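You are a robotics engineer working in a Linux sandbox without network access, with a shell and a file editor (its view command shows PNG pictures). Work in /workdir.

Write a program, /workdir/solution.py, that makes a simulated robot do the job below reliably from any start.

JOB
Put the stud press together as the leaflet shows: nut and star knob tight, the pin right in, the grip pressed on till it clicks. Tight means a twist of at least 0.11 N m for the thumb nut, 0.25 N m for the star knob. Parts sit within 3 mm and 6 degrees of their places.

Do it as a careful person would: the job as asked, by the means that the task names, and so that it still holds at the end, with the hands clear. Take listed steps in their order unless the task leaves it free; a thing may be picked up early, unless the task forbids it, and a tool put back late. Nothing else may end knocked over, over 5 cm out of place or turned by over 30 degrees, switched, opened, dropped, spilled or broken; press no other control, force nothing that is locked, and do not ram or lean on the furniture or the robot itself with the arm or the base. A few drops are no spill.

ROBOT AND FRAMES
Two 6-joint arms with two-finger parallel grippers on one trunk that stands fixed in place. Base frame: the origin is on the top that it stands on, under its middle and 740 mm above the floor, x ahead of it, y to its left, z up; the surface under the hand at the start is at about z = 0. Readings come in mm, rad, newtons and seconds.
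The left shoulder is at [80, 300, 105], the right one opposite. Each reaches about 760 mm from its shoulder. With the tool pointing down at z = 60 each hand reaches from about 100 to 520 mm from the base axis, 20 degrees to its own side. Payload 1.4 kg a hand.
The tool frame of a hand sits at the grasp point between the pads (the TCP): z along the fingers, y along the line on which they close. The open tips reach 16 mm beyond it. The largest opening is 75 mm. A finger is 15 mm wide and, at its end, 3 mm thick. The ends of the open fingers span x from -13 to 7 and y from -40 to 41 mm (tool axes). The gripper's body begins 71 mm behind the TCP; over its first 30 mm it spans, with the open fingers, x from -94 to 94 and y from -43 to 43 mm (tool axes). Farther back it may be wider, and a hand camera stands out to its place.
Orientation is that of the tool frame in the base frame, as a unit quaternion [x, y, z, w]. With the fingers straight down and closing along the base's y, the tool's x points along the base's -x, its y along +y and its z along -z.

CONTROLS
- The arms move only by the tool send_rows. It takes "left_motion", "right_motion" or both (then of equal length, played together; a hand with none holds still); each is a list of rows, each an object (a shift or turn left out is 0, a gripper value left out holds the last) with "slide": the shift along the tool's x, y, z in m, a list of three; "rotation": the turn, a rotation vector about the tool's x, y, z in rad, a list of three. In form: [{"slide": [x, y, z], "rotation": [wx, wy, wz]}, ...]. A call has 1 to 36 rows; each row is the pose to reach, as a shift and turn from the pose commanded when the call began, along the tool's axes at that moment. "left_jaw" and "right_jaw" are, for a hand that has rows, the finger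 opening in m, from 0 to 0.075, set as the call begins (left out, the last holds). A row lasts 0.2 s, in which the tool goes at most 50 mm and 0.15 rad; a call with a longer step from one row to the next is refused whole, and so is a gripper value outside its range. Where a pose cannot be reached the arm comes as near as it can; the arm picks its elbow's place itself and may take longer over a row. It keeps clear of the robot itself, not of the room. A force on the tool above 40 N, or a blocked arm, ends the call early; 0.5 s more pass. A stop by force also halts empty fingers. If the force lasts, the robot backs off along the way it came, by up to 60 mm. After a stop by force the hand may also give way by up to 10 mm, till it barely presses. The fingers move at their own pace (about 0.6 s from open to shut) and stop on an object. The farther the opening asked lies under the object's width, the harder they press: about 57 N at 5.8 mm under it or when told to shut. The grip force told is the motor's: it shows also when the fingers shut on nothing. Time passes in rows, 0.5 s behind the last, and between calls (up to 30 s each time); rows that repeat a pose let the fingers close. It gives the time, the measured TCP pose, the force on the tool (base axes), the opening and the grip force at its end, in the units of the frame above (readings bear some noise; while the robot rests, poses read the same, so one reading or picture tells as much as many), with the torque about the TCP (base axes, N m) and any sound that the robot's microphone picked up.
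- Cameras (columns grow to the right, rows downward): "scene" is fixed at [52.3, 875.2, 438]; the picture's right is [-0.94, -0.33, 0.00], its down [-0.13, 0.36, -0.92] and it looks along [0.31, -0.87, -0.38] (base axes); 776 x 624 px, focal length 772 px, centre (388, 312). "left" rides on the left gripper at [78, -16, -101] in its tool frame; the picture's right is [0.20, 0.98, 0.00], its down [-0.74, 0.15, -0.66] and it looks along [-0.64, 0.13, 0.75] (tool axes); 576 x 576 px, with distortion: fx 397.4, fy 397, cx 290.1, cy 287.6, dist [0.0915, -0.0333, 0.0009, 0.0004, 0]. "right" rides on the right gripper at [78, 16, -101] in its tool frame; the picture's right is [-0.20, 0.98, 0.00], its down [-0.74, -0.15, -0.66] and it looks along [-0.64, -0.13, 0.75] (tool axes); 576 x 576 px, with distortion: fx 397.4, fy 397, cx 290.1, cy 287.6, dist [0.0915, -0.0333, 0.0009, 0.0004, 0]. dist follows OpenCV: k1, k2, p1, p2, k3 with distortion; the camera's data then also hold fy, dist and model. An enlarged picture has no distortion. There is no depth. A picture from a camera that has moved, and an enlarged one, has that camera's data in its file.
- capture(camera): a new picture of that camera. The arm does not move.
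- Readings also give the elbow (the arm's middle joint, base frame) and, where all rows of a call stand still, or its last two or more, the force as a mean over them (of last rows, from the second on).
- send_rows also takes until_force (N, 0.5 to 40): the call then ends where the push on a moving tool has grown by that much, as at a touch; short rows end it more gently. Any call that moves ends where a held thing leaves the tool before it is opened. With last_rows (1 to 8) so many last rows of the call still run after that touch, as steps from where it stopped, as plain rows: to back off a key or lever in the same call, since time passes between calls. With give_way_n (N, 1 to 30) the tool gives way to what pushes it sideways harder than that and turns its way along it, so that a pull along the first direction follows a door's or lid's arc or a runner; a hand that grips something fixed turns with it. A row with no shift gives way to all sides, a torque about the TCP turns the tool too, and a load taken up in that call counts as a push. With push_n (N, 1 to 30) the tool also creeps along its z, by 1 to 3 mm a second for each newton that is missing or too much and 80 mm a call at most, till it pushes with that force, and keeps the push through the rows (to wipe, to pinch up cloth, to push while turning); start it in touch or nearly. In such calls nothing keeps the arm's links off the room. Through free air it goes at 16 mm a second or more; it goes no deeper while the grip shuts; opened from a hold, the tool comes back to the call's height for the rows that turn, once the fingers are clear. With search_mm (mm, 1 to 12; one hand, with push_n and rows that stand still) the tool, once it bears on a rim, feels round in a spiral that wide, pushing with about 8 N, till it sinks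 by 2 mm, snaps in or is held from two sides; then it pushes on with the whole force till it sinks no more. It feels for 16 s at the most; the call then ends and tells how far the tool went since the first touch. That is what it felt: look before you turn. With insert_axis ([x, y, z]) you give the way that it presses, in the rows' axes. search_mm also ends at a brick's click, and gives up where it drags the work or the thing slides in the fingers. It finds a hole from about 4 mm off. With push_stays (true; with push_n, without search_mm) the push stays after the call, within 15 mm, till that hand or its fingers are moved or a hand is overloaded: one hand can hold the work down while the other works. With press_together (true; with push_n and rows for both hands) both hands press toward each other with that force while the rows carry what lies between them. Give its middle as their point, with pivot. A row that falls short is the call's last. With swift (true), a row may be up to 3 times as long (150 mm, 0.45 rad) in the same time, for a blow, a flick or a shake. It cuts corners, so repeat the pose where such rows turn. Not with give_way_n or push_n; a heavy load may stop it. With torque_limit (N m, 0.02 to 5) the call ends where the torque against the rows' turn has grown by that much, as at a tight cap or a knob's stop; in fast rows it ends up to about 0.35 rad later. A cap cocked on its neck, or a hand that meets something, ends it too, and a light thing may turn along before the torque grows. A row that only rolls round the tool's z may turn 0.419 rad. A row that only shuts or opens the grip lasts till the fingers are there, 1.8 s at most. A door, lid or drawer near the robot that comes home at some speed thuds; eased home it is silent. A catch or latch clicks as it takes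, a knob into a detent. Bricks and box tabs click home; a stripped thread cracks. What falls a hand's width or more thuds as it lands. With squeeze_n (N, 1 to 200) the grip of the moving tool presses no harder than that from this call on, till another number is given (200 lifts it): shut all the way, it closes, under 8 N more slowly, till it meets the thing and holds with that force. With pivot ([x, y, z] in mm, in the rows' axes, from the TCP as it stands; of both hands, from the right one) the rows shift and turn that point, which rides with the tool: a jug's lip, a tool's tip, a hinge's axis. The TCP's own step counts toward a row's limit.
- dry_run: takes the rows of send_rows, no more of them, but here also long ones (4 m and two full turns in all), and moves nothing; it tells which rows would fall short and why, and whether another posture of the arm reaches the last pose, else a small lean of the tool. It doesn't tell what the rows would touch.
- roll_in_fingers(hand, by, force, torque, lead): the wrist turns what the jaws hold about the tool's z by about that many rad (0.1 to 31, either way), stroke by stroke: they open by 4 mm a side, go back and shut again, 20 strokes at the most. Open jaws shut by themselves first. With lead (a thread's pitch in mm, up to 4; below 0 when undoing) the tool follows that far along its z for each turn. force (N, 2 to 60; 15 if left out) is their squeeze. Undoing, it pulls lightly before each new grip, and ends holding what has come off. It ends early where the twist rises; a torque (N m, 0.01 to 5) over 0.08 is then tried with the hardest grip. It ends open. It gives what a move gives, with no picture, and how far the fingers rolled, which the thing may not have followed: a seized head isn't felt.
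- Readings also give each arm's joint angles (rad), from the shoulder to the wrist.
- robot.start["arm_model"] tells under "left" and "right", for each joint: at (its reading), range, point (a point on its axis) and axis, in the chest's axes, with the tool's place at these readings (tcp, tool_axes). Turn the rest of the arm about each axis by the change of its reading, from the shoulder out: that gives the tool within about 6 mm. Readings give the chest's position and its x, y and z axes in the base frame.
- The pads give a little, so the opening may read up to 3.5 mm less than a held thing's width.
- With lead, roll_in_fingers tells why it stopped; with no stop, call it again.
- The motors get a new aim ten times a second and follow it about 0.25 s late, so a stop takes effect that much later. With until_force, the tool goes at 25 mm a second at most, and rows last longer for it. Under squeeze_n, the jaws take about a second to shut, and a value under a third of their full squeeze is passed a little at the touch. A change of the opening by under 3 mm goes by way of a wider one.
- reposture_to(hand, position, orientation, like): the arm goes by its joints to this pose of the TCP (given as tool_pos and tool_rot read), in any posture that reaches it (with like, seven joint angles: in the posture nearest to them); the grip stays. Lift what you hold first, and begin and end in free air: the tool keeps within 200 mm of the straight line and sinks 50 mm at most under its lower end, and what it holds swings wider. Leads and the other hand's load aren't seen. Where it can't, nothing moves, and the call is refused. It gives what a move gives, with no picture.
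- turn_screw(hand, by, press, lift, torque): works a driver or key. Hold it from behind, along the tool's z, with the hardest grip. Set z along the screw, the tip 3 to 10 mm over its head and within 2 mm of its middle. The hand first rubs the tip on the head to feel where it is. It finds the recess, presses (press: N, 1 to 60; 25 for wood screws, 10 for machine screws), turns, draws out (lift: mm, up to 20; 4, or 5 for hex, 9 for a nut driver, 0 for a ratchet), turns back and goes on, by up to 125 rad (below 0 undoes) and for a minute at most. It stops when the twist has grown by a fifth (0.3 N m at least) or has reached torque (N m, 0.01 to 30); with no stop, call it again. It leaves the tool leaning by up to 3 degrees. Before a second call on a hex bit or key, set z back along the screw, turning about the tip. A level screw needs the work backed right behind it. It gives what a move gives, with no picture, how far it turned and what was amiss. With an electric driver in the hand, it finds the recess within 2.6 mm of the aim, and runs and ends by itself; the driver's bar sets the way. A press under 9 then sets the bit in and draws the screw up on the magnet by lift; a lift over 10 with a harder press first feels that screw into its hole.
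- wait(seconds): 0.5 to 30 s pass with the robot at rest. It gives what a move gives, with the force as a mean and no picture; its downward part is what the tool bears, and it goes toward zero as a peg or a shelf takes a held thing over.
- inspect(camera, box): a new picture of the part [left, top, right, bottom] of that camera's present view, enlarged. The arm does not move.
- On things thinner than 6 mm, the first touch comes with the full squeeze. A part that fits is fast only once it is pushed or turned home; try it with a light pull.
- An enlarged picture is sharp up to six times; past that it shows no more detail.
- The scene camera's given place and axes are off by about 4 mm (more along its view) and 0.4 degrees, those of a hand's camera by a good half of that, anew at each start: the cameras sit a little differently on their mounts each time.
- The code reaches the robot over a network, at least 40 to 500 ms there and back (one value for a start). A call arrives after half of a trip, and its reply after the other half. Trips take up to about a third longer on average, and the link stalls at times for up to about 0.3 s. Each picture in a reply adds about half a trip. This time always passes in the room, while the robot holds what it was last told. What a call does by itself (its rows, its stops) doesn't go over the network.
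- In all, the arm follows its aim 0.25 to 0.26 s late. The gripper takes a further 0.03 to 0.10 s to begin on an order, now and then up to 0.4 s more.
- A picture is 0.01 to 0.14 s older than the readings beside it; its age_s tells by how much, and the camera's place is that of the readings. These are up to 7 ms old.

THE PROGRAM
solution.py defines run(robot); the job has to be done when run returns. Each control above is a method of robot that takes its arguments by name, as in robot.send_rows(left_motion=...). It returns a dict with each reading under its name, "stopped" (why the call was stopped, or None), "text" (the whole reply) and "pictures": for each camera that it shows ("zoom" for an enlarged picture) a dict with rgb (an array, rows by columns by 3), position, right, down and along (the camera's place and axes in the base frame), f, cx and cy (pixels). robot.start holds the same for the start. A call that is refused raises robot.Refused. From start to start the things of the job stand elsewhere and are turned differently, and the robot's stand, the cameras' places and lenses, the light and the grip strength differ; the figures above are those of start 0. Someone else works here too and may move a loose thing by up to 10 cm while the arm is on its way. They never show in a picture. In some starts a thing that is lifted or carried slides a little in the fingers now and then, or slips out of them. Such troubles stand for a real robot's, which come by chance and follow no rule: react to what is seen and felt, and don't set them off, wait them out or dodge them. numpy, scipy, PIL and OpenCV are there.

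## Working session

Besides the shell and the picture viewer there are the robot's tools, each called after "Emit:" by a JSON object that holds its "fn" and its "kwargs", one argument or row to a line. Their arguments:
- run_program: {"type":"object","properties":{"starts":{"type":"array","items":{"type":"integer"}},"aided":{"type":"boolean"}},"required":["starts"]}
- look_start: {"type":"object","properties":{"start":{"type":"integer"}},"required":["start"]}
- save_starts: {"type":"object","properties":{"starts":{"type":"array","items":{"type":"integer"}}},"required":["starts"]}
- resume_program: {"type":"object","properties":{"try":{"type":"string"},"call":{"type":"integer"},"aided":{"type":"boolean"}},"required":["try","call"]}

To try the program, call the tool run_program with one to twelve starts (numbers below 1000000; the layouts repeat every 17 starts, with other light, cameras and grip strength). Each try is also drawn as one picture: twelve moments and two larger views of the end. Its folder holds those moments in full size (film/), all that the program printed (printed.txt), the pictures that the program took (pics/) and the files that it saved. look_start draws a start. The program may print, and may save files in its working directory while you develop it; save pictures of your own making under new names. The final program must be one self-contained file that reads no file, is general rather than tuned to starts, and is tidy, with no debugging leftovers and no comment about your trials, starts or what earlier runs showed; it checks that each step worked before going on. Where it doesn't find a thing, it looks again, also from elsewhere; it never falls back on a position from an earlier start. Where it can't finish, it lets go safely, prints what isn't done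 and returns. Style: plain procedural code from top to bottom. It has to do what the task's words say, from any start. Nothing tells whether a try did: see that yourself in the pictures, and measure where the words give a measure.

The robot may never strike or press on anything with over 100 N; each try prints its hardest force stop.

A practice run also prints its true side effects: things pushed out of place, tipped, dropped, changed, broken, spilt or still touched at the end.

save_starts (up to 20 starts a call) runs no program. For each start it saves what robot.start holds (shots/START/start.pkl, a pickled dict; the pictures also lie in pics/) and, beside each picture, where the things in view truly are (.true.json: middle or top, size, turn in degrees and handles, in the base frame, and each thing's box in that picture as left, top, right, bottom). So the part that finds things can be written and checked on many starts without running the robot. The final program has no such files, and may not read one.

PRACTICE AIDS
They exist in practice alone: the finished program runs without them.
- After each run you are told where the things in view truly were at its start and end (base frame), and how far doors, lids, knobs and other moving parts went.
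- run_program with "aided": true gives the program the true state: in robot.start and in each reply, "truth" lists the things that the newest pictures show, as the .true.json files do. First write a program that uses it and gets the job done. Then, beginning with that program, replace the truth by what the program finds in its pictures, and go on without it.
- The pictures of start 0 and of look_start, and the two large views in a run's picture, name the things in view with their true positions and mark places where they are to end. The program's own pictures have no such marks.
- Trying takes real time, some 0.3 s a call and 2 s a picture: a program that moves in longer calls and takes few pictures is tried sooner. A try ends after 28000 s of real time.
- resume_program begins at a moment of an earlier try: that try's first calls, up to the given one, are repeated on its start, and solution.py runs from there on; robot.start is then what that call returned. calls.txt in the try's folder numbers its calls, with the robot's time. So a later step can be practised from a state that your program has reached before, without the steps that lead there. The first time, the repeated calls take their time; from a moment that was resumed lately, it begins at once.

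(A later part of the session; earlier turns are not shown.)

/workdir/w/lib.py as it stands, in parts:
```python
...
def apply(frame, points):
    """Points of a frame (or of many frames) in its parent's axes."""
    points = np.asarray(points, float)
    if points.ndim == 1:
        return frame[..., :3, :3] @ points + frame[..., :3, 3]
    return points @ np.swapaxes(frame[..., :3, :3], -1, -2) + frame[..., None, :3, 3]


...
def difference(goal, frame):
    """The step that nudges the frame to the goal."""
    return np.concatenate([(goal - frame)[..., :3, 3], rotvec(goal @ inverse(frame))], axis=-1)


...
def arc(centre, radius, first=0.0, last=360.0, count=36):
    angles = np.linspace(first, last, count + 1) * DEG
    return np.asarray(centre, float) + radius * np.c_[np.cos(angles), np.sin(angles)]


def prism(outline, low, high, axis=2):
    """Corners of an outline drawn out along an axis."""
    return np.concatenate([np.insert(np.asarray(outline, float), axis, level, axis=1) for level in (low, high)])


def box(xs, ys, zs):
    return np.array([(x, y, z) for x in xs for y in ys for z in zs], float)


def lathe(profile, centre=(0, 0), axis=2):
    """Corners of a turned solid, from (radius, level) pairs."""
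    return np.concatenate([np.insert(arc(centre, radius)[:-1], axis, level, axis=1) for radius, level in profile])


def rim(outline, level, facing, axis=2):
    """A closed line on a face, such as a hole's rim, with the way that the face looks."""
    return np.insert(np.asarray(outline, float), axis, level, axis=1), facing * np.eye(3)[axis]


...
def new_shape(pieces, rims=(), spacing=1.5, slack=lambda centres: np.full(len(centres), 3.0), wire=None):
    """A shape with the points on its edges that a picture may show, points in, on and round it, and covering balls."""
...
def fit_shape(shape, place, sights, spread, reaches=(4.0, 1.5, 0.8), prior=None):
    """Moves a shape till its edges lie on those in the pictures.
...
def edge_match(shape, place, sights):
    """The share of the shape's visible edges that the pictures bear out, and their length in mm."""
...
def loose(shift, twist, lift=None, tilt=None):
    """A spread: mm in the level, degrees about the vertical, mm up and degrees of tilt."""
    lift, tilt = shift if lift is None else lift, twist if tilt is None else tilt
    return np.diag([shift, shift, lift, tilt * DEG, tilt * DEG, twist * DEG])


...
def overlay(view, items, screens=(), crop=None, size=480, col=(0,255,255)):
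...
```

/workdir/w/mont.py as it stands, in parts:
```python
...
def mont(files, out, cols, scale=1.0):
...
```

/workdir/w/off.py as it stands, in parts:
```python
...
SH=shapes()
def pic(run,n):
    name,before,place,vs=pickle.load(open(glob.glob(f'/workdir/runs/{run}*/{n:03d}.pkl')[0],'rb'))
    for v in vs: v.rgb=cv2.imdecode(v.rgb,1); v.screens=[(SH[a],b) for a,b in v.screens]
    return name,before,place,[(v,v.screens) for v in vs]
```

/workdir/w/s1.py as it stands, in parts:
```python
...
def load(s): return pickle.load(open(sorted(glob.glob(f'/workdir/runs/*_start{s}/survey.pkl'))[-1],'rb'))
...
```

```bash
cd /workdir && X='settle\|anchor' W=140 w/L 014_start0 'before grip' 'TROUBLE'
```

```text
[874] SNAP before grip call 935 t 2512.70 cpu 55.89
[879] close grip 2 match 0.73 [0.45 -0.16 0.52 -0. -0. -0.08] [290.7 -127.52 22.97]
[884] plan grip 1.13 pick_up right 0
[890] hover grip right match 0.70 139.98 [0.46 -1.03 0. -0. -0. -0.02]
[894] shut 21.10 of 21.40 57.00 [0.46 0.26 -0.51 0.16 -0.18 -0.12]
[898] grasp grip 1 match 0.67 [-1.09 0.07 -0.21 0.01 -0.08 0.01] gap 21.10
[898] plan grip -0.20 None right 0
[899] SNAP held grip call 952 t 2555.40 cpu 61.77
[911] grasp grip 2 match 0.73 [1.12 0.05 0.89 -0.01 1.14 -0.] gap 21.10
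[913] SNAP hover grip call 960 t 2571.80 cpu 62.42
[917] lever 0.65 [0.39 -0.25 0.05 -0.17 1.86 -0.35]
[918] grasp grip 2 match 0.68 [-0.55 0.03 -0.11 -0.06 -0.4 -0.04] gap 21.10
[918] line [3.06 0.3 0.45 -0.34 1.82 -0.55]
[923] lever 0.65 [0.09 0.21 -0.02 0.03 0.61 -0.08]
[923] grasp grip 2 match 0.68 [-0.64 -0.29 -0.33 0.21 -0.51 0.15] gap 21.10
[923] line [-0.62 0.68 -1.4 0.02 -1.17 0.45]
[928] lever 0.66 [0.07 -0.03 -0.03 -0.11 0.15 0.]
[928] grasp grip 2 match 0.67 [1.08 0.22 0.63 -0.08 0.99 -0.07] gap 21.10
[929] line [-0.55 0.41 1.85 1.36 -0.54 0.38]
[934] lever 0.65 [0.03 -0.05 -0.05 0.09 0.04 -0.04]
[934] grasp grip 2 match 0.68 [0.32 -0.02 0.21 0.01 0.28 0.] gap 21.10
[935] line [-0.8 -0.2 -2.35 -0.5 -0.22 -0.01]
[940] lever 0.66 [0.02 0.13 0.03 0.1 -0.01 0.01]
[940] grasp grip 2 match 0.67 [-0.38 0.39 -0.15 -0.23 -0.3 -0.21] gap 21.10
[940] line [0.87 -0.21 0.99 -0.1 -0.52 -0.63]
[945] lever 0.65 [-0.01 -0.05 -0.02 -0.45 0.06 0.08]
[945] grasp grip 2 match 0.65 [0.23 -0.06 0.18 0.03 0.21 0.03] gap 21.10
[945] line [-0.16 0.67 2.69 -0.21 -0.13 0.58]
[951] lever 0.65 [0.01 -0.13 -0.03 -0.25 0.03 0.04]
[951] grasp grip 2 match 0.68 [-0.27 -0.17 0.14 0.05 -0.11 0.05] gap 21.10
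[951] line [-0.07 0.02 -0.87 -0.37 -0.07 0.25]
[954] feed 0 35.72 [0.42 -35.19 6.22 -0.85 -0.35 -0.49] [-1.04 -2.36 -0.84]
[963] feed 0 34.09 [2.67 -33.49 6.8 -1.15 -0.64 -0.51] [0.52 -1.5 0.34]
[974] feed 1.50 33.59 [1.27 -33.08 6.02 -1.08 -0.75 -0.79] [0.01 -3.7 0.53]
[981] lever 0.64 [0.08 0.71 -0.18 -0.51 0.06 0.63]
[981] grasp grip 2 match 0.68 [-0.06 -0.24 0.16 0.12 0.01 0.11] gap 21.10
[981] line [1.81 1.09 0.11 -0.35 0.16 0.61]
[987] lever 0.64 [0.07 0.09 -0.11 -0.15 0.11 -0.03]
[987] grasp grip 2 match 0.65 [-0.1 -0.16 -0.17 0.1 -0.15 0.1] gap 21.10
[987] line [-2.19 -1.36 -1.95 0.33 0.2 -0.69]
[994] lever 0.63 [-0.07 0.07 -0.26 0.05 -0.03 -0.01]
[994] grasp grip 2 match 0.66 [0.08 -0.08 -0.07 0.08 0.05 0.06] gap 21.10
[994] line [-0.37 -0.72 0.22 0.74 -0.08 -0.46]
[997] feed 0 36.05 [2.15 -35.52 6.17 -0.47 -0.38 -0.94] [-0.73 -2.6 -0.25]
[1006] feed 0 36.12 [4.44 -35.64 6.01 -0.58 -0.34 -1.12] [1.57 -1.78 1.94]
[1014] feed 1.50 35.56 [3.88 -35.1 5.81 -0.57 -0.35 -0.77] [0.35 -3.01 0.85]
[1020] lever 0.64 [-0.12 -0.18 -0.1 -0.06 0.03 0.82]
[1020] grasp grip 2 match 0.66 [-0.16 0.1 -0.12 -0.04 -0.19 -0.06] gap 21.10
[1021] line [2.05 0.09 0.6 -0.07 0.04 0.58]
[1026] lever 0.64 [0.04 -0. 0.03 -0.8 0.33 0.09]
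[1027] grasp grip 2 match 0.63 [1.61 -0.48 -0.01 0.26 0.89 0.22] gap 21.10
[1027] line [-1.87 1.23 2.47 -0.32 0.24 -0.1]
[1032] lever 0.65 [-0.05 0.06 -0.06 0.36 0.04 -0.06]
[1032] grasp grip 2 match 0.67 [-2.64 -0.56 -0.71 0.32 -1.85 0.26] gap 21.10
[1032] line [-0.07 -2.43 -6.01 -1.27 -0.16 -1.24]
[1037] lever 0.63 [-0.07 0.13 -0.16 1.11 -0.36 -0.13]
[1037] grasp grip 2 match 0.69 [0.05 0.02 -0.08 0.02 0.01 -0.01] gap 21.10
[1037] line [-1.03 0.45 -1.18 2.22 -0.66 0.16]
[1042] lever 0.66 [-0. 0.25 -0.06 -0.23 -0.07 0.05]
[1042] grasp grip 2 match 0.66 [0.16 -0.16 0.27 0.09 0.2 0.05] gap 21.10
[1042] line [-0.39 0.49 1.52 -0.81 0.56 0.43]
[1047] lever 0.63 [0.01 -0.29 -0.18 -0.27 -0.01 0.06]
[1047] grasp grip 2 match 0.65 [-0.13 0.02 -0.26 0.02 -0.17 -0.01] gap 21.10
[1047] line [0.82 0.42 2.11 -0.18 -0.14 0.12]
[1052] lever 0.64 [-0.03 -0.2 -0.04 -0.79 0.16 0.1]
[1052] grasp grip 2 match 0.67 [-0.09 0.02 0.05 0. -0.04 -0.03] gap 21.10
[1052] line [0.59 -0.14 1.82 -0.6 0.2 -0.21]
[1055] feed 0 35.34 [1.57 -34.81 6.01 -1.31 0.16 -0.58] [-1.03 -2. -0.74]
[1063] feed 0 34.46 [3.08 -33.75 6.84 -1.52 -0.23 -0.52] [1.04 -1.85 0.63]
[1071] feed 1.50 33.73 [1.17 -33.17 6.08 -1.26 -0.26 -0.66] [-1.57 -3.06 -1.15]
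[1076] lever 0.62 [0.25 0.01 0.02 -0.22 0.09 -0.06]
[1076] grasp grip 2 match 0.69 [0.08 -0.1 -0.07 0.07 -0.01 0.03] gap 21.10
[1076] line [-0.57 0.42 -0.59 0.68 -0.08 -0.04]
[1081] lever 0.62 [0.08 0.02 -0.02 -0.3 0.21 -0.04]
[1081] grasp grip 2 match 0.68 [-0.28 0.16 0.06 -0.09 -0.14 -0.11] gap 21.10
[1081] line [0.28 -0.35 0.9 -0.41 0.11 -0.14]
[1085] lever 0.62 [0.14 -0.18 -0.2 0.33 -0.08 -0.03]
[1086] grasp grip 2 match 0.67 [0.21 -0.43 0.07 0.24 0.16 0.21] gap 21.10
[1086] line [-0.43 -0.7 -2.2 0.78 -0.13 0.26]
[1090] lever 0.63 [-0.06 0.08 -0.03 -0.1 -0.11 0.08]
[1090] grasp grip 2 match 0.67 [-0.02 -0.19 -0.02 0.13 -0.03 0.09] gap 21.10
[1090] line [-0.54 0.31 0.95 -0.58 -0.14 0.15]
[1094] lever 0.64 [0.07 0.03 -0.15 0.26 -0.1 -0.05]
[1095] grasp grip 2 match 0.65 [-0.06 -0.12 0.15 0.06 0.03 0.02] gap 21.10
[1095] line [0.46 0.26 -1.4 0.45 -0.05 -0.18]
[1099] lever 0.61 [-0.03 -0.14 -0.01 -0.57 0.1 0.05]
[1099] grasp grip 2 match 0.65 [-0.03 0.08 -0.16 -0. -0.11 -0.03] gap 21.10
[1099] line [0.45 0.1 1.68 -0.95 0.22 0.03]
[1104] lever 0.63 [0.03 -0. -0.14 0.4 -0.07 -0.04]
[1104] grasp grip 2 match 0.65 [0.02 -0.13 0.09 0.08 0.07 0.04] gap 21.10
[1104] line [0.08 -0.38 -1.94 0.98 -0.19 0.08]
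[1107] feed 0 35.17 [1.27 -34.95 4.38 -0.64 -0.14 -0.46] [-0.55 -2.36 0.29]
[1115] feed 0 35.44 [3.22 -35.13 4.74 -0.84 -0.27 -0.88] [0.08 -1.43 1.33]
[1123] feed 1.50 25.70 [-3.48 -25.59 3.2 0.61 0.42 0.95] [-1.2 -0.25 -2.26]
[1126] feed 0 19.31 [-0.39 -19.53 0.59 -0.16 0.23 0.05] [-0.59 -1.12 -0.92]
[1128] feed 0 17.80 [1.26 -18.01 0.4 -0.68 -0.31 -0.78] [-0.82 -2.11 -0.43]
[1137] feed 0 14.14 [0.68 -14.2 0.92 -0.24 -0.39 -0.17] [-0.72 -0.88 -1.13]
[1140] feed 0 13.20 [2.21 -13.19 1.11 -0.55 -0.52 -0.96] [-1.34 -3.18 -0.83]
[1148] feed 0 11.19 [2.32 -11.19 0.89 -0.26 -0.08 -0.45] [0.65 -0.46 0.97]
[1158] feed 1.50 2.70 [-0.84 -2.61 0.8 0.6 -0.08 0.46] [-1.58 -0.37 -2.17]
[1161] feed 0 2.48 [2.08 -2.48 0.11 -0.16 -0.49 -0.43] [-0.89 -2.11 -0.69]
[1170] feed 0 1.57 [2.87 -1.48 0.47 -0.06 -0.37 -0.55] [1.21 -0.64 1.24]
[1181] feed 1.50 -5.46 [1.86 5.46 -0.57 0.65 -0.19 0.42] [0.53 -0.61 -0.08]
[1182] feed 0 -4.78 [1.38 4.72 -0.84 0.53 -0.11 0.33] [0.97 1.09 -0.18]
[1191] feed 0 -3.18 [0.23 3.16 -0.44 0.35 -0.32 0.11] [-1.37 -0.5 -1.88]
[1201] feed 1.50 -5.12 [0.19 5.21 -0. 0.59 -0.09 0.27] [-0.48 -0.75 -0.82]
[1211] feed 3 -7.00 [-0.95 7.02 -0.46 0.71 -0.12 0.67] [-1.4 -1.58 -1.81]
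[1213] SOUND 1058 heard: snap
[1213] feed 6 -8.94 [1.18 9.22 0.63 1.07 -0.27 0.69] [-0.24 -4.63 -1.32]
[1216] feed 9 -9.59 [0.83 9.92 0.87 1.3 -0.21 0.79] [1.18 -6.91 2.]
[1219] feed 13 -10.08 [0.94 10.47 1.08 1.34 -0.18 0.9] [-0.32 -11.01 -0.5]
[1222] feed 18 -11.02 [0.95 11.43 1.14 1.62 -0.28 0.84] [0.3 -15.83 1.17]
[1224] feed 24 -12.54 [0.73 13.07 1.69 1.76 -0.39 1.18] [0.97 -20.91 3.63]
[1226] feed 30 -14.01 [0.35 14.63 2.04 2.01 -0.25 1.43] [1.29 -26.42 5.22]
[1239] lever 0.59 [-0.49 0.07 -0.14 1.17 -0.06 1.29]
[1241] seated grip match 0.52 [-15.17 1.88 0.73] [-0.78 14.65 -4.29 0.73 0.07 0.02]
[1241] TROUBLE the grip does not sit right
[1243] SNAP before grip call 1070 t 2856.60 cpu 78.52
[1251] close grip 2 match 0.61 [1.39 -85.7 13.66 -67.51 20.5 164.93] [340.58 -109.41 216.84]
[1256] plan grip 4.76 pick_up right 0
[1263] hover grip right match 0.70 212.57 [-0.14 -1.26 -0. -0. -0. 0.25]
[1270] shut 20.90 of 21.40 56.90 [-0.43 -0.54 1.39 -0.1 0.01 -0.02]
[1285] grasp grip 1 match 0.54 [-2.08 0.01 -3.92 0. 4.57 -0.] gap 21.10
[1285] plan grip 1.52 None right 0
[1287] SNAP held grip call 1091 t 2910.00 cpu 85.26
[1297] SOUND 1092 heard: pop
[1297] STOP right stopped in row 26 (right hand): the arm was blocked; the commanded pose is now the measured one [6.7 -3.2 -3.] 
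[1297] TROUBLE the right arm met something: stopped in row 26 (right hand): the arm was blocked; the commanded pose is now the measured one
```

```bash
cd /workdir/runs/014_start0 && python3 ../../w/mont.py ../../w/m.png 1 0.8 036_seated_lever.jpg 064_grasp_grip.jpg 065_seated_grip.jpg; cat ../../w/mont.py
```

```text
import sys, cv2, numpy as np
def mont(files, out, cols, scale=1.0):
    ims=[cv2.imread(f) if isinstance(f,str) else f for f in files]
    ims=[cv2.resize(i,None,fx=scale,fy=scale,interpolation=cv2.INTER_AREA) for i in ims]
    h=max(i.shape[0] for i in ims); w=max(i.shape[1] for i in ims)
    rows=(len(ims)+cols-1)//cols
    M=np.zeros((rows*h,cols*w,3),np.uint8)
    for k,i in enumerate(ims):
        M[(k//cols)*h:(k//cols)*h+i.shape[0],(k%cols)*w:(k%cols)*w+i.shape[1]]=i
        if isinstance(files[k],str):
            cv2.putText(M,files[k][-28:],((k%cols)*w+3,(k//cols)*h+12),0,0.42,(0,255,255),1)
    cv2.imwrite(out,M)
if __name__=='__main__':
    mont(sys.argv[4:],sys.argv[1],int(sys.argv[2]),float(sys.argv[3]))
```

View /workdir/w/m.png

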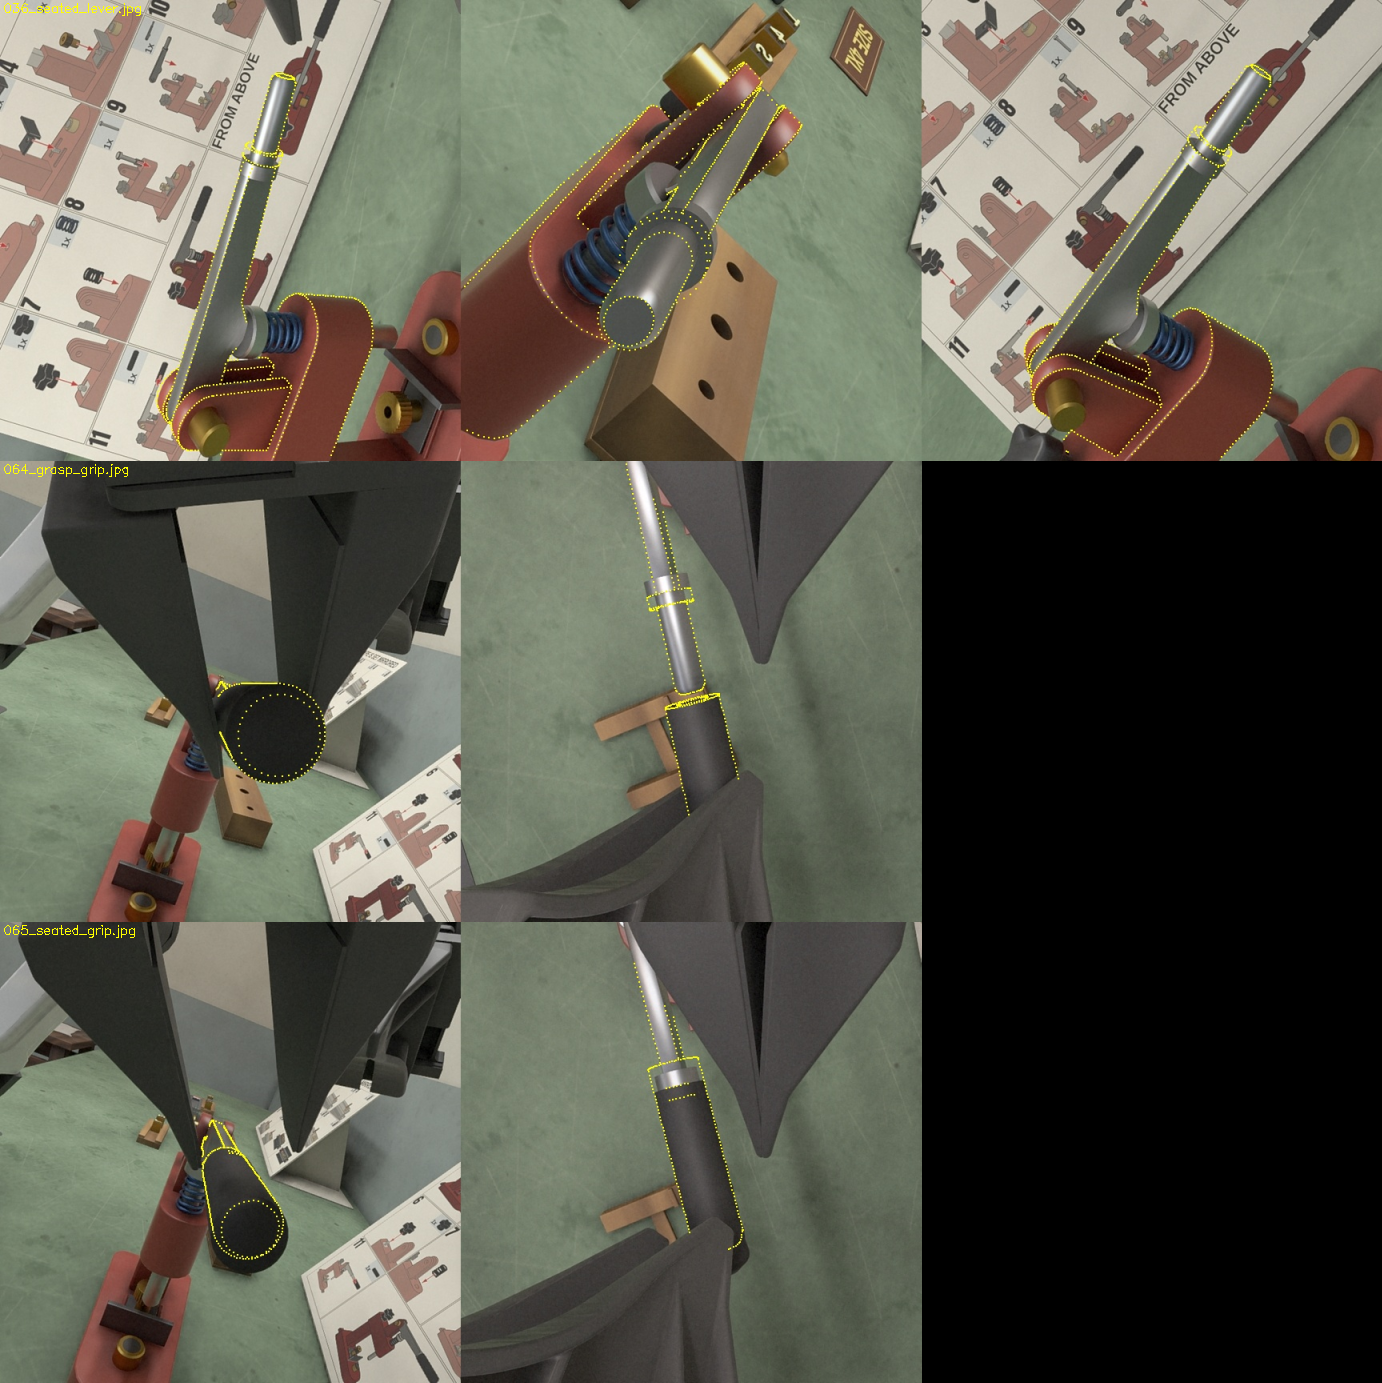

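```bash
cd /workdir/w && cat off.py ed.py && cat > c2.py <<'E'
from lib import *
import lib, pickle, sys
from off import *
import itertools
def lever(c0,c1,r,tip=160):
    bar = np.r_[arc((0, 0), 10.8, 90, 270, 16), [(c0, -6.6), (c0, 6.8)]]
    return new_shape([prism(bar, -3.8, 3.8, 1), prism([(20.5, -9), (32.2, -15.8), (40, -15.8), (52, -8.7)], -3.8, 3.8, 1),
             lathe([(r, c0), (r, c1)], axis=0), lathe([(5.95, c1), (5.95, tip-2), (4.5, tip)], axis=0)],
            [rim(arc((0, 0), 4.4), 3.8 * side, side, 1) for side in (1, -1)], 2.0)
sh=lever(114,120,8.9)
ims=[]
for n in (2,36):
    name,before,place,sights=pic('014_start0',n)
    p=fit_shape(sh,place,sights,loose(2,2))
    print(edge_match(sh,p,sights),edge_match(SH['lever'],place,sights),difference(p,place))
    for v,s in sights:
        ims.append(overlay(v,[(sh,p)],s,crop=apply(p,box((105,162),(-9,9),(-9,9))),size=450))
        ims.append(overlay(v,[(sh,p)],s,crop=apply(p,box((-10,60),(-4,4),(-16,11))),size=450))
from mont import mont
mont(ims,'m.png',4)
E
python3 c2.py
```

```text
from s1 import *
import os
def shapes():
    f='/workdir/w/SH.pkl'
    if os.path.getmtime(f)<max(os.path.getmtime(x) for x in glob.glob('/workdir/src/0[56]*')): pickle.dump({**hand_shapes(),**press_shapes()},open(f,'wb'))
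    return pickle.load(open(f,'rb'))
SH=shapes()
def pic(run,n):
    name,before,place,vs=pickle.load(open(glob.glob(f'/workdir/runs/{run}*/{n:03d}.pkl')[0],'rb'))
    for v in vs: v.rgb=cv2.imdecode(v.rgb,1); v.screens=[(SH[a],b) for a,b in v.screens]
    return name,before,place,[(v,v.screens) for v in vs]
import glob
def sub(n,a,b):
    f=glob.glob(f'/workdir/src/{n:02d}_*.py')[0]
    s=open(f).read(); assert s.count(a)==1,(f,a,s.count(a)); open(f,'w').write(s.replace(a,b))
def func(n,name,text):
    """replace a top-level function (or append it)"""
    import re
    f=glob.glob(f'/workdir/src/{n:02d}_*.py')[0]; s=open(f).read()
    m=re.search(r'^def '+name+r'\(.*?(?=\n\n\n\S|\Z)',s,re.S|re.M); text=text.strip('\n')
    if m is None: s=s.rstrip('\n')+'\n\n\n'+text
    elif text: s=s[:m.start()]+text+s[m.end():]
    else: s=s[:m.start()].rstrip('\n')+s[m.end():]
    open(f,'w').write(s.rstrip('\n')+'\n')
(np.float64(0.7048896603740503), np.float64(988.2719894255217)) (np.float64(0.7004865293567136), np.float64(1001.1147737332534)) [ 0.36  1.69 -0.94 -0.01 -0.02 -0.01]
(np.float64(0.7312546382323597), np.float64(1191.0121269693348)) (np.float64(0.6709432459501887), np.float64(1210.522445725213)) [-0.62  0.99  0.11  0.    0.03 -0.  ]
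```

View /workdir/w/m.png

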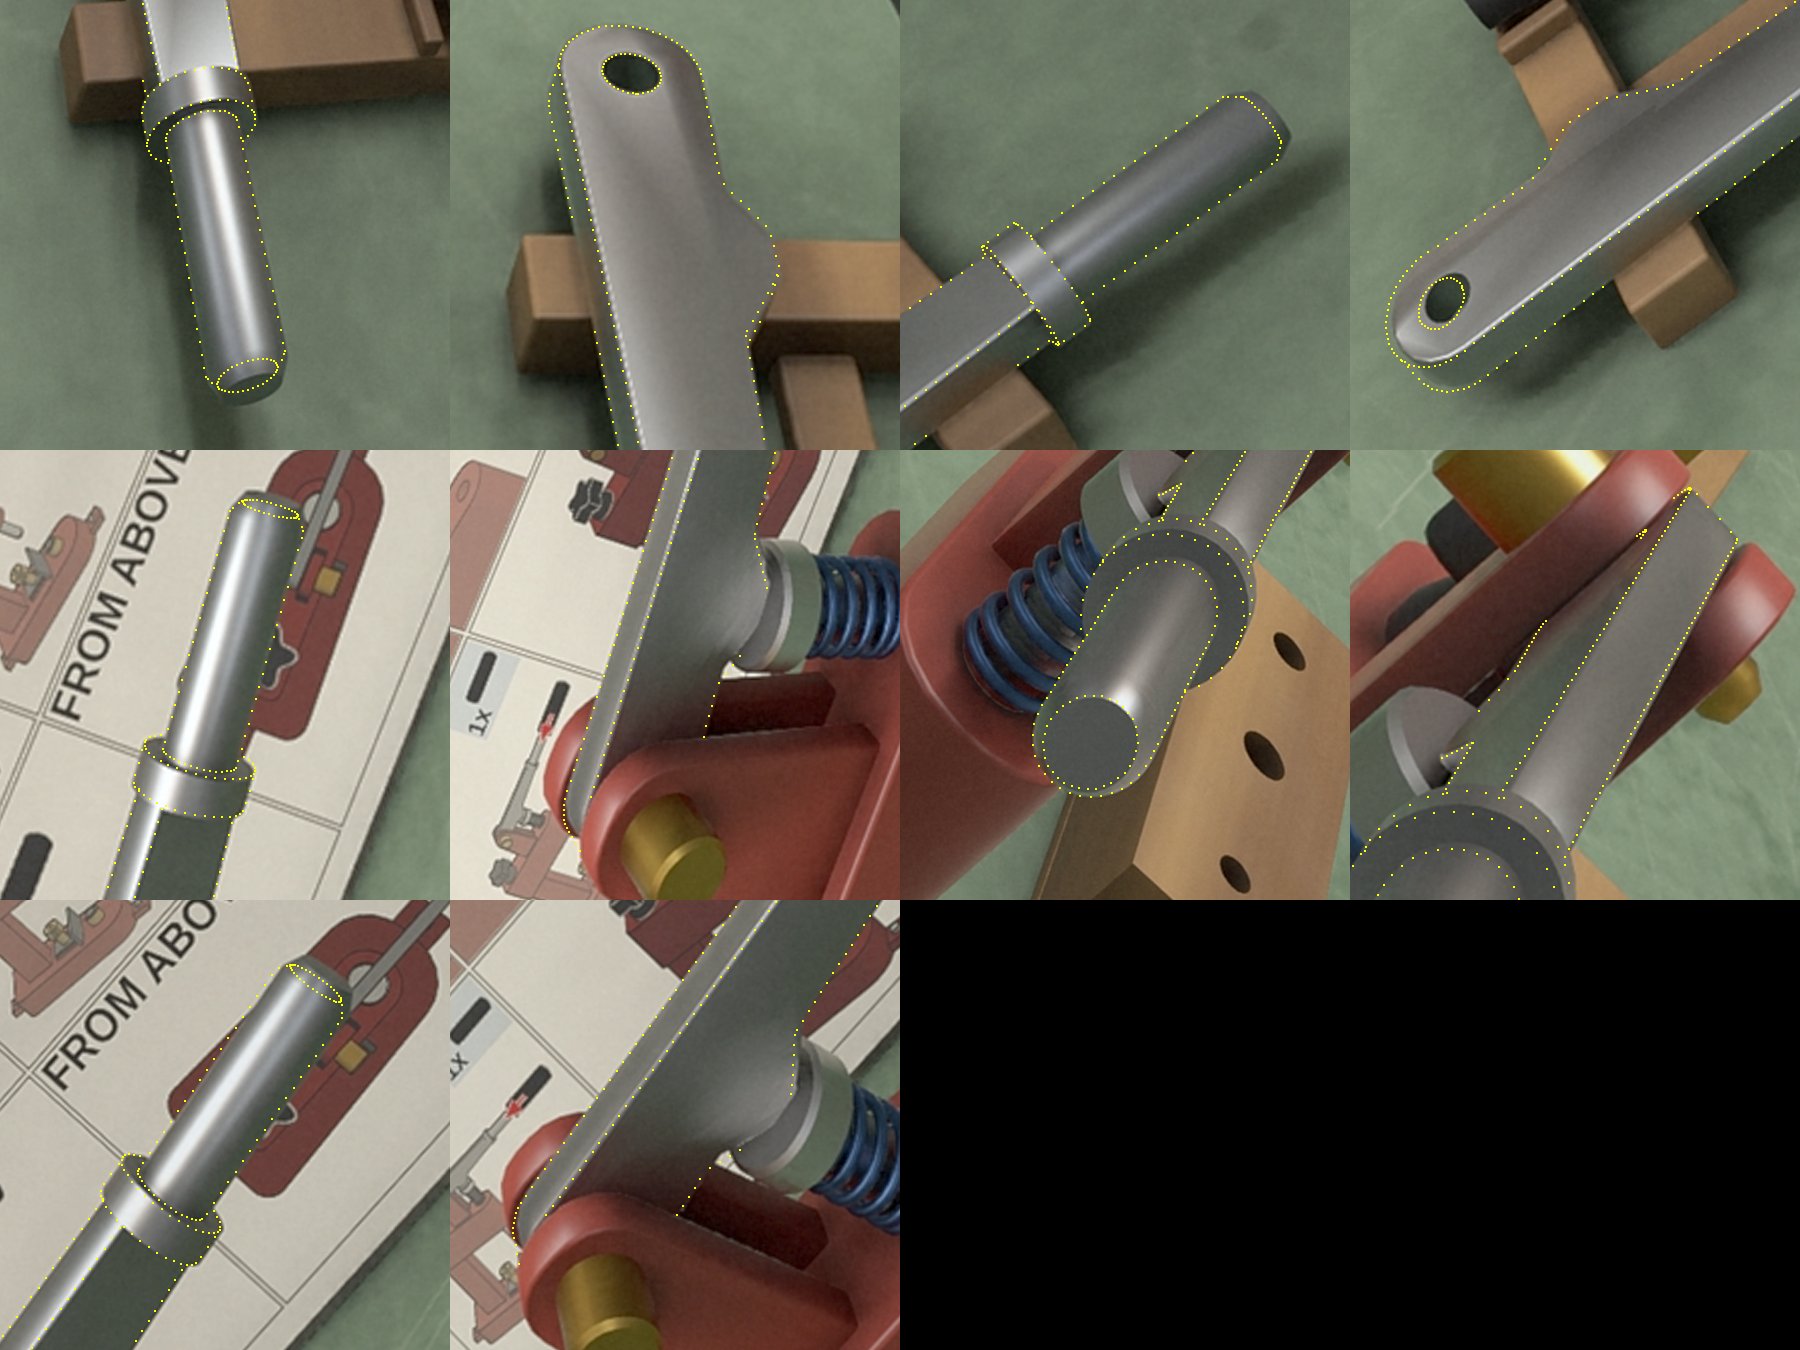

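```bash
cd /workdir/w && cat > c3.py <<'E'
from lib import *
import lib, pickle, sys
from off import *
lib.covering_balls=lambda s,sl: np.zeros((1,4))
def lever(p):
    c0,c1,r,tip,rt,re,h0,h1,cx,cz,cw,f0,f1,t,rh,rb=p
    bar = np.r_[arc((0, 0), rb, 90, 270, 16), [(c0, -h0), (c0, h1)]]
    return new_shape([prism(bar, -t, t, 1), prism([(f0, -9), (cx-cw, -cz), (cx+cw, -cz), (f1, -8.7)], -t, t, 1),
             lathe([(r, c0), (r, c1)], axis=0), lathe([(rt, c1), (rt, tip-2), (re, tip)], axis=0)],
            [rim(arc((0, 0), rh), t * side, side, 1) for side in (1, -1)], 2.0)
p=np.array([114,120,8.9,162,5.95,4.5,6.6,6.8,36.1,15.8,3.9,20.5,52,3.8,4.4,10.8])
sh=lever(p); S=[]
for n in (2,3,4,5,6,7,10,24,36):
    name,before,place,sights=pic('014_start0',n)
    pl=fit_shape(sh,place,sights,loose(2,2))
    for s in sights: S.append([pl,[s]])
def score(p,upd=False):
    sh=lever(p); tot=0;L=0
    for it in S:
        q=fit_shape(sh,it[0],it[1],loose(.4,.2),(1.2,.7)); m,l=edge_match(sh,q,it[1]); tot+=m*l; L+=l
    return tot/L
best=score(p); print(best)
for st in (0.6,0.3):
  for k in range(len(p)):
    for sg in (1,-1):
        moved=False
        while True:
            q=p.copy(); q[k]+=sg*st*(3 if k in(11,12) else 1); s=score(q)
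            if s>best+0.0004: best,p,moved=s,q,True
            else: break
        if moved: break
  print(best,p,flush=True)
E
time python3 c3.py; grep -h -A12 '"lever\|"name": "lever' ../shots/0/pics/*scene*.true.json | tr -d '\n ' | cut -c1-600
```

```text
0.7998300484131239
0.8002340699548188 [114.   120.     8.9  162.     5.95   4.5    6.6    6.8   36.1   15.8    3.9   22.3   52.     3.8    4.4   10.8 ]
0.8067912756170784 [113.7  120.     8.9  161.7    5.95   4.5    6.6    7.1   36.1   15.5    3.9   22.3   52.     3.8    4.4   10.8 ]
{"time_s":0.0,"things":[{"name":"lowerdie","centre":[425.0,359.0,37.0],"size":[20.0,20.0,22.0],"yaw":-81.0,"tilt":0,"foot_top_z":[26.0,48.0],"box":[173,443,197,465]},{"name":"edgeguide","centre":[337.0,425.0,10.0],"size":[40.0,52.0,20.0],"yaw":-94.0,"tilt":0,"foot_top_z":[0.0,20.0],"box":[210,516,275,575]},{"name":"presshead","centre":[447.0,-68.0,48.0],"size":[128.0,36.0,96.0],"yaw":-49.0,"tilt":0,"foot_top_z":[0.0,96.0],"box":[316,255,365,325]},{"name":"returnspring","centre":[338.0,317.0,13.0],"size":[19.0,19.0,26.0],"yaw":-55.0,"tilt":0,"foot_top_z":[0.0,26.0],"box":[280,457,300,490]},{"na
real	0m28.094s
user	0m37.423s
sys	0m0.252s
```

```bash
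cd /workdir/w && python3 - <<'E'
import json,glob
for t in json.load(open(glob.glob('../shots/0/pics/*scene*.true.json')[0]))['things']: print(t['name'],t['centre'],t['size'],t['yaw'])
E
sed -n '/^# 1056 /,/^# 1060 /p' ../runs/014_start0/replies.txt | cut -c1-200 | grep -v 'left_\|chest'
```

```text
lower die [425.0, 359.0, 37.0] [20.0, 20.0, 22.0] -81.0
edge guide [337.0, 425.0, 10.0] [40.0, 52.0, 20.0] -94.0
press head [447.0, -68.0, 48.0] [128.0, 36.0, 96.0] -49.0
return spring [338.0, 317.0, 13.0] [19.0, 19.0, 26.0] -55.0
press ram [432.0, 314.0, 58.0] [23.0, 23.0, 108.0] -81.0
press lever [257.0, -181.0, 16.0] [27.0, 18.0, 171.0] 9.0
pivot pin [469.0, 104.0, 22.0] [15.0, 15.0, 43.0] -27.0
thumb nut [336.0, 230.0, 12.0] [21.0, 21.0, 24.0] 84.0
star knob [219.0, 165.0, 13.0] [36.0, 38.0, 25.0] 68.0
lever grip [312.0, -162.0, 23.0] [22.0, 22.0, 80.0] 9.0
parts block [432.0, 314.0, 18.0] [136.0, 50.0, 36.0] -81.0
lever rest [283.0, -167.0, 9.0] [80.0, 94.0, 17.0] -81.0
press leaflet [630.0, 71.0, 133.0] [420.0, 193.0, 265.0] -91.0
# 1056 send_rows {'right_motion': 33} 
t: 2821.6
right_tool_pos: [344.7, -70.5, 229.1]
right_tool_rot: [0.709, -0.583, -0.084, -0.387]
right_ft_force: [-0.1, 0.0, 0.3]
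right_mean force: [-0.48, -0.75, -0.82]
right_torque: [0.03, 0.0, -0.02]
right_finger_gap: 21.1
right_grip_force: 57.2
right_joint angles: [0.623, -0.192, 0.0, 1.772, 0.805, 1.234, -1.005]
right_elbow: [36.0, -318.1, 364.0]
right joints allow a turn about the tool's z of: [3.142, -1.047]
# 1057 send_rows {'right_motion': 32} 
t: 2828.8
right_tool_pos: [344.7, -69.8, 228.6]
right_tool_rot: [0.71, -0.582, -0.085, -0.388]
right_ft_force: [-0.3, -1.5, -0.8]
right_mean force: [-1.4, -1.58, -1.81]
right_torque: [-0.01, -0.03, -0.03]
right_finger_gap: 21.1
right_grip_force: 57.0
right_joint angles: [0.625, -0.192, 0.0, 1.775, 0.799, 1.232, -1.007]
right_elbow: [35.1, -317.9, 364.1]
right joints allow a turn about the tool's z of: [3.142, -1.047]
# 1058 send_rows {'right_motion': 4} 
t: 2830.4
right_tool_pos: [346.8, -67.7, 229.5]
right_tool_rot: [0.709, -0.581, -0.086, -0.391]
right_ft_force: [-0.4, -4.5, -0.7]
right_mean force: [-0.24, -4.63, -1.32]
right_torque: [0.07, -0.04, -0.11]
right_finger_gap: 21.1
right_grip_force: 56.5
right_joint angles: [0.623, -0.185, 0.0, 1.768, 0.794, 1.225, -1.005]
right_elbow: [36.9, -317.0, 365.0]
right joints allow a turn about the tool's z of: [3.142, -1.047]
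heard: snap
# 1059 send_rows {'right_motion': 4} 
t: 2832.1
right_tool_pos: [346.3, -66.8, 229.6]
right_tool_rot: [0.709, -0.58, -0.088, -0.392]
right_ft_force: [1.1, -7.0, 0.7]
right_mean force: [1.18, -6.91, 2.0]
right_torque: [0.09, 0.04, -0.08]
right_finger_gap: 21.1
right_grip_force: 57.3
right_joint angles: [0.625, -0.187, 0.0, 1.773, 0.789, 1.223, -1.004]
right_elbow: [36.0, -317.0, 364.0]
right joints allow a turn about the tool's z of: [3.142, -1.047]
# 1060 send_rows {'right_motion': 5} 
```

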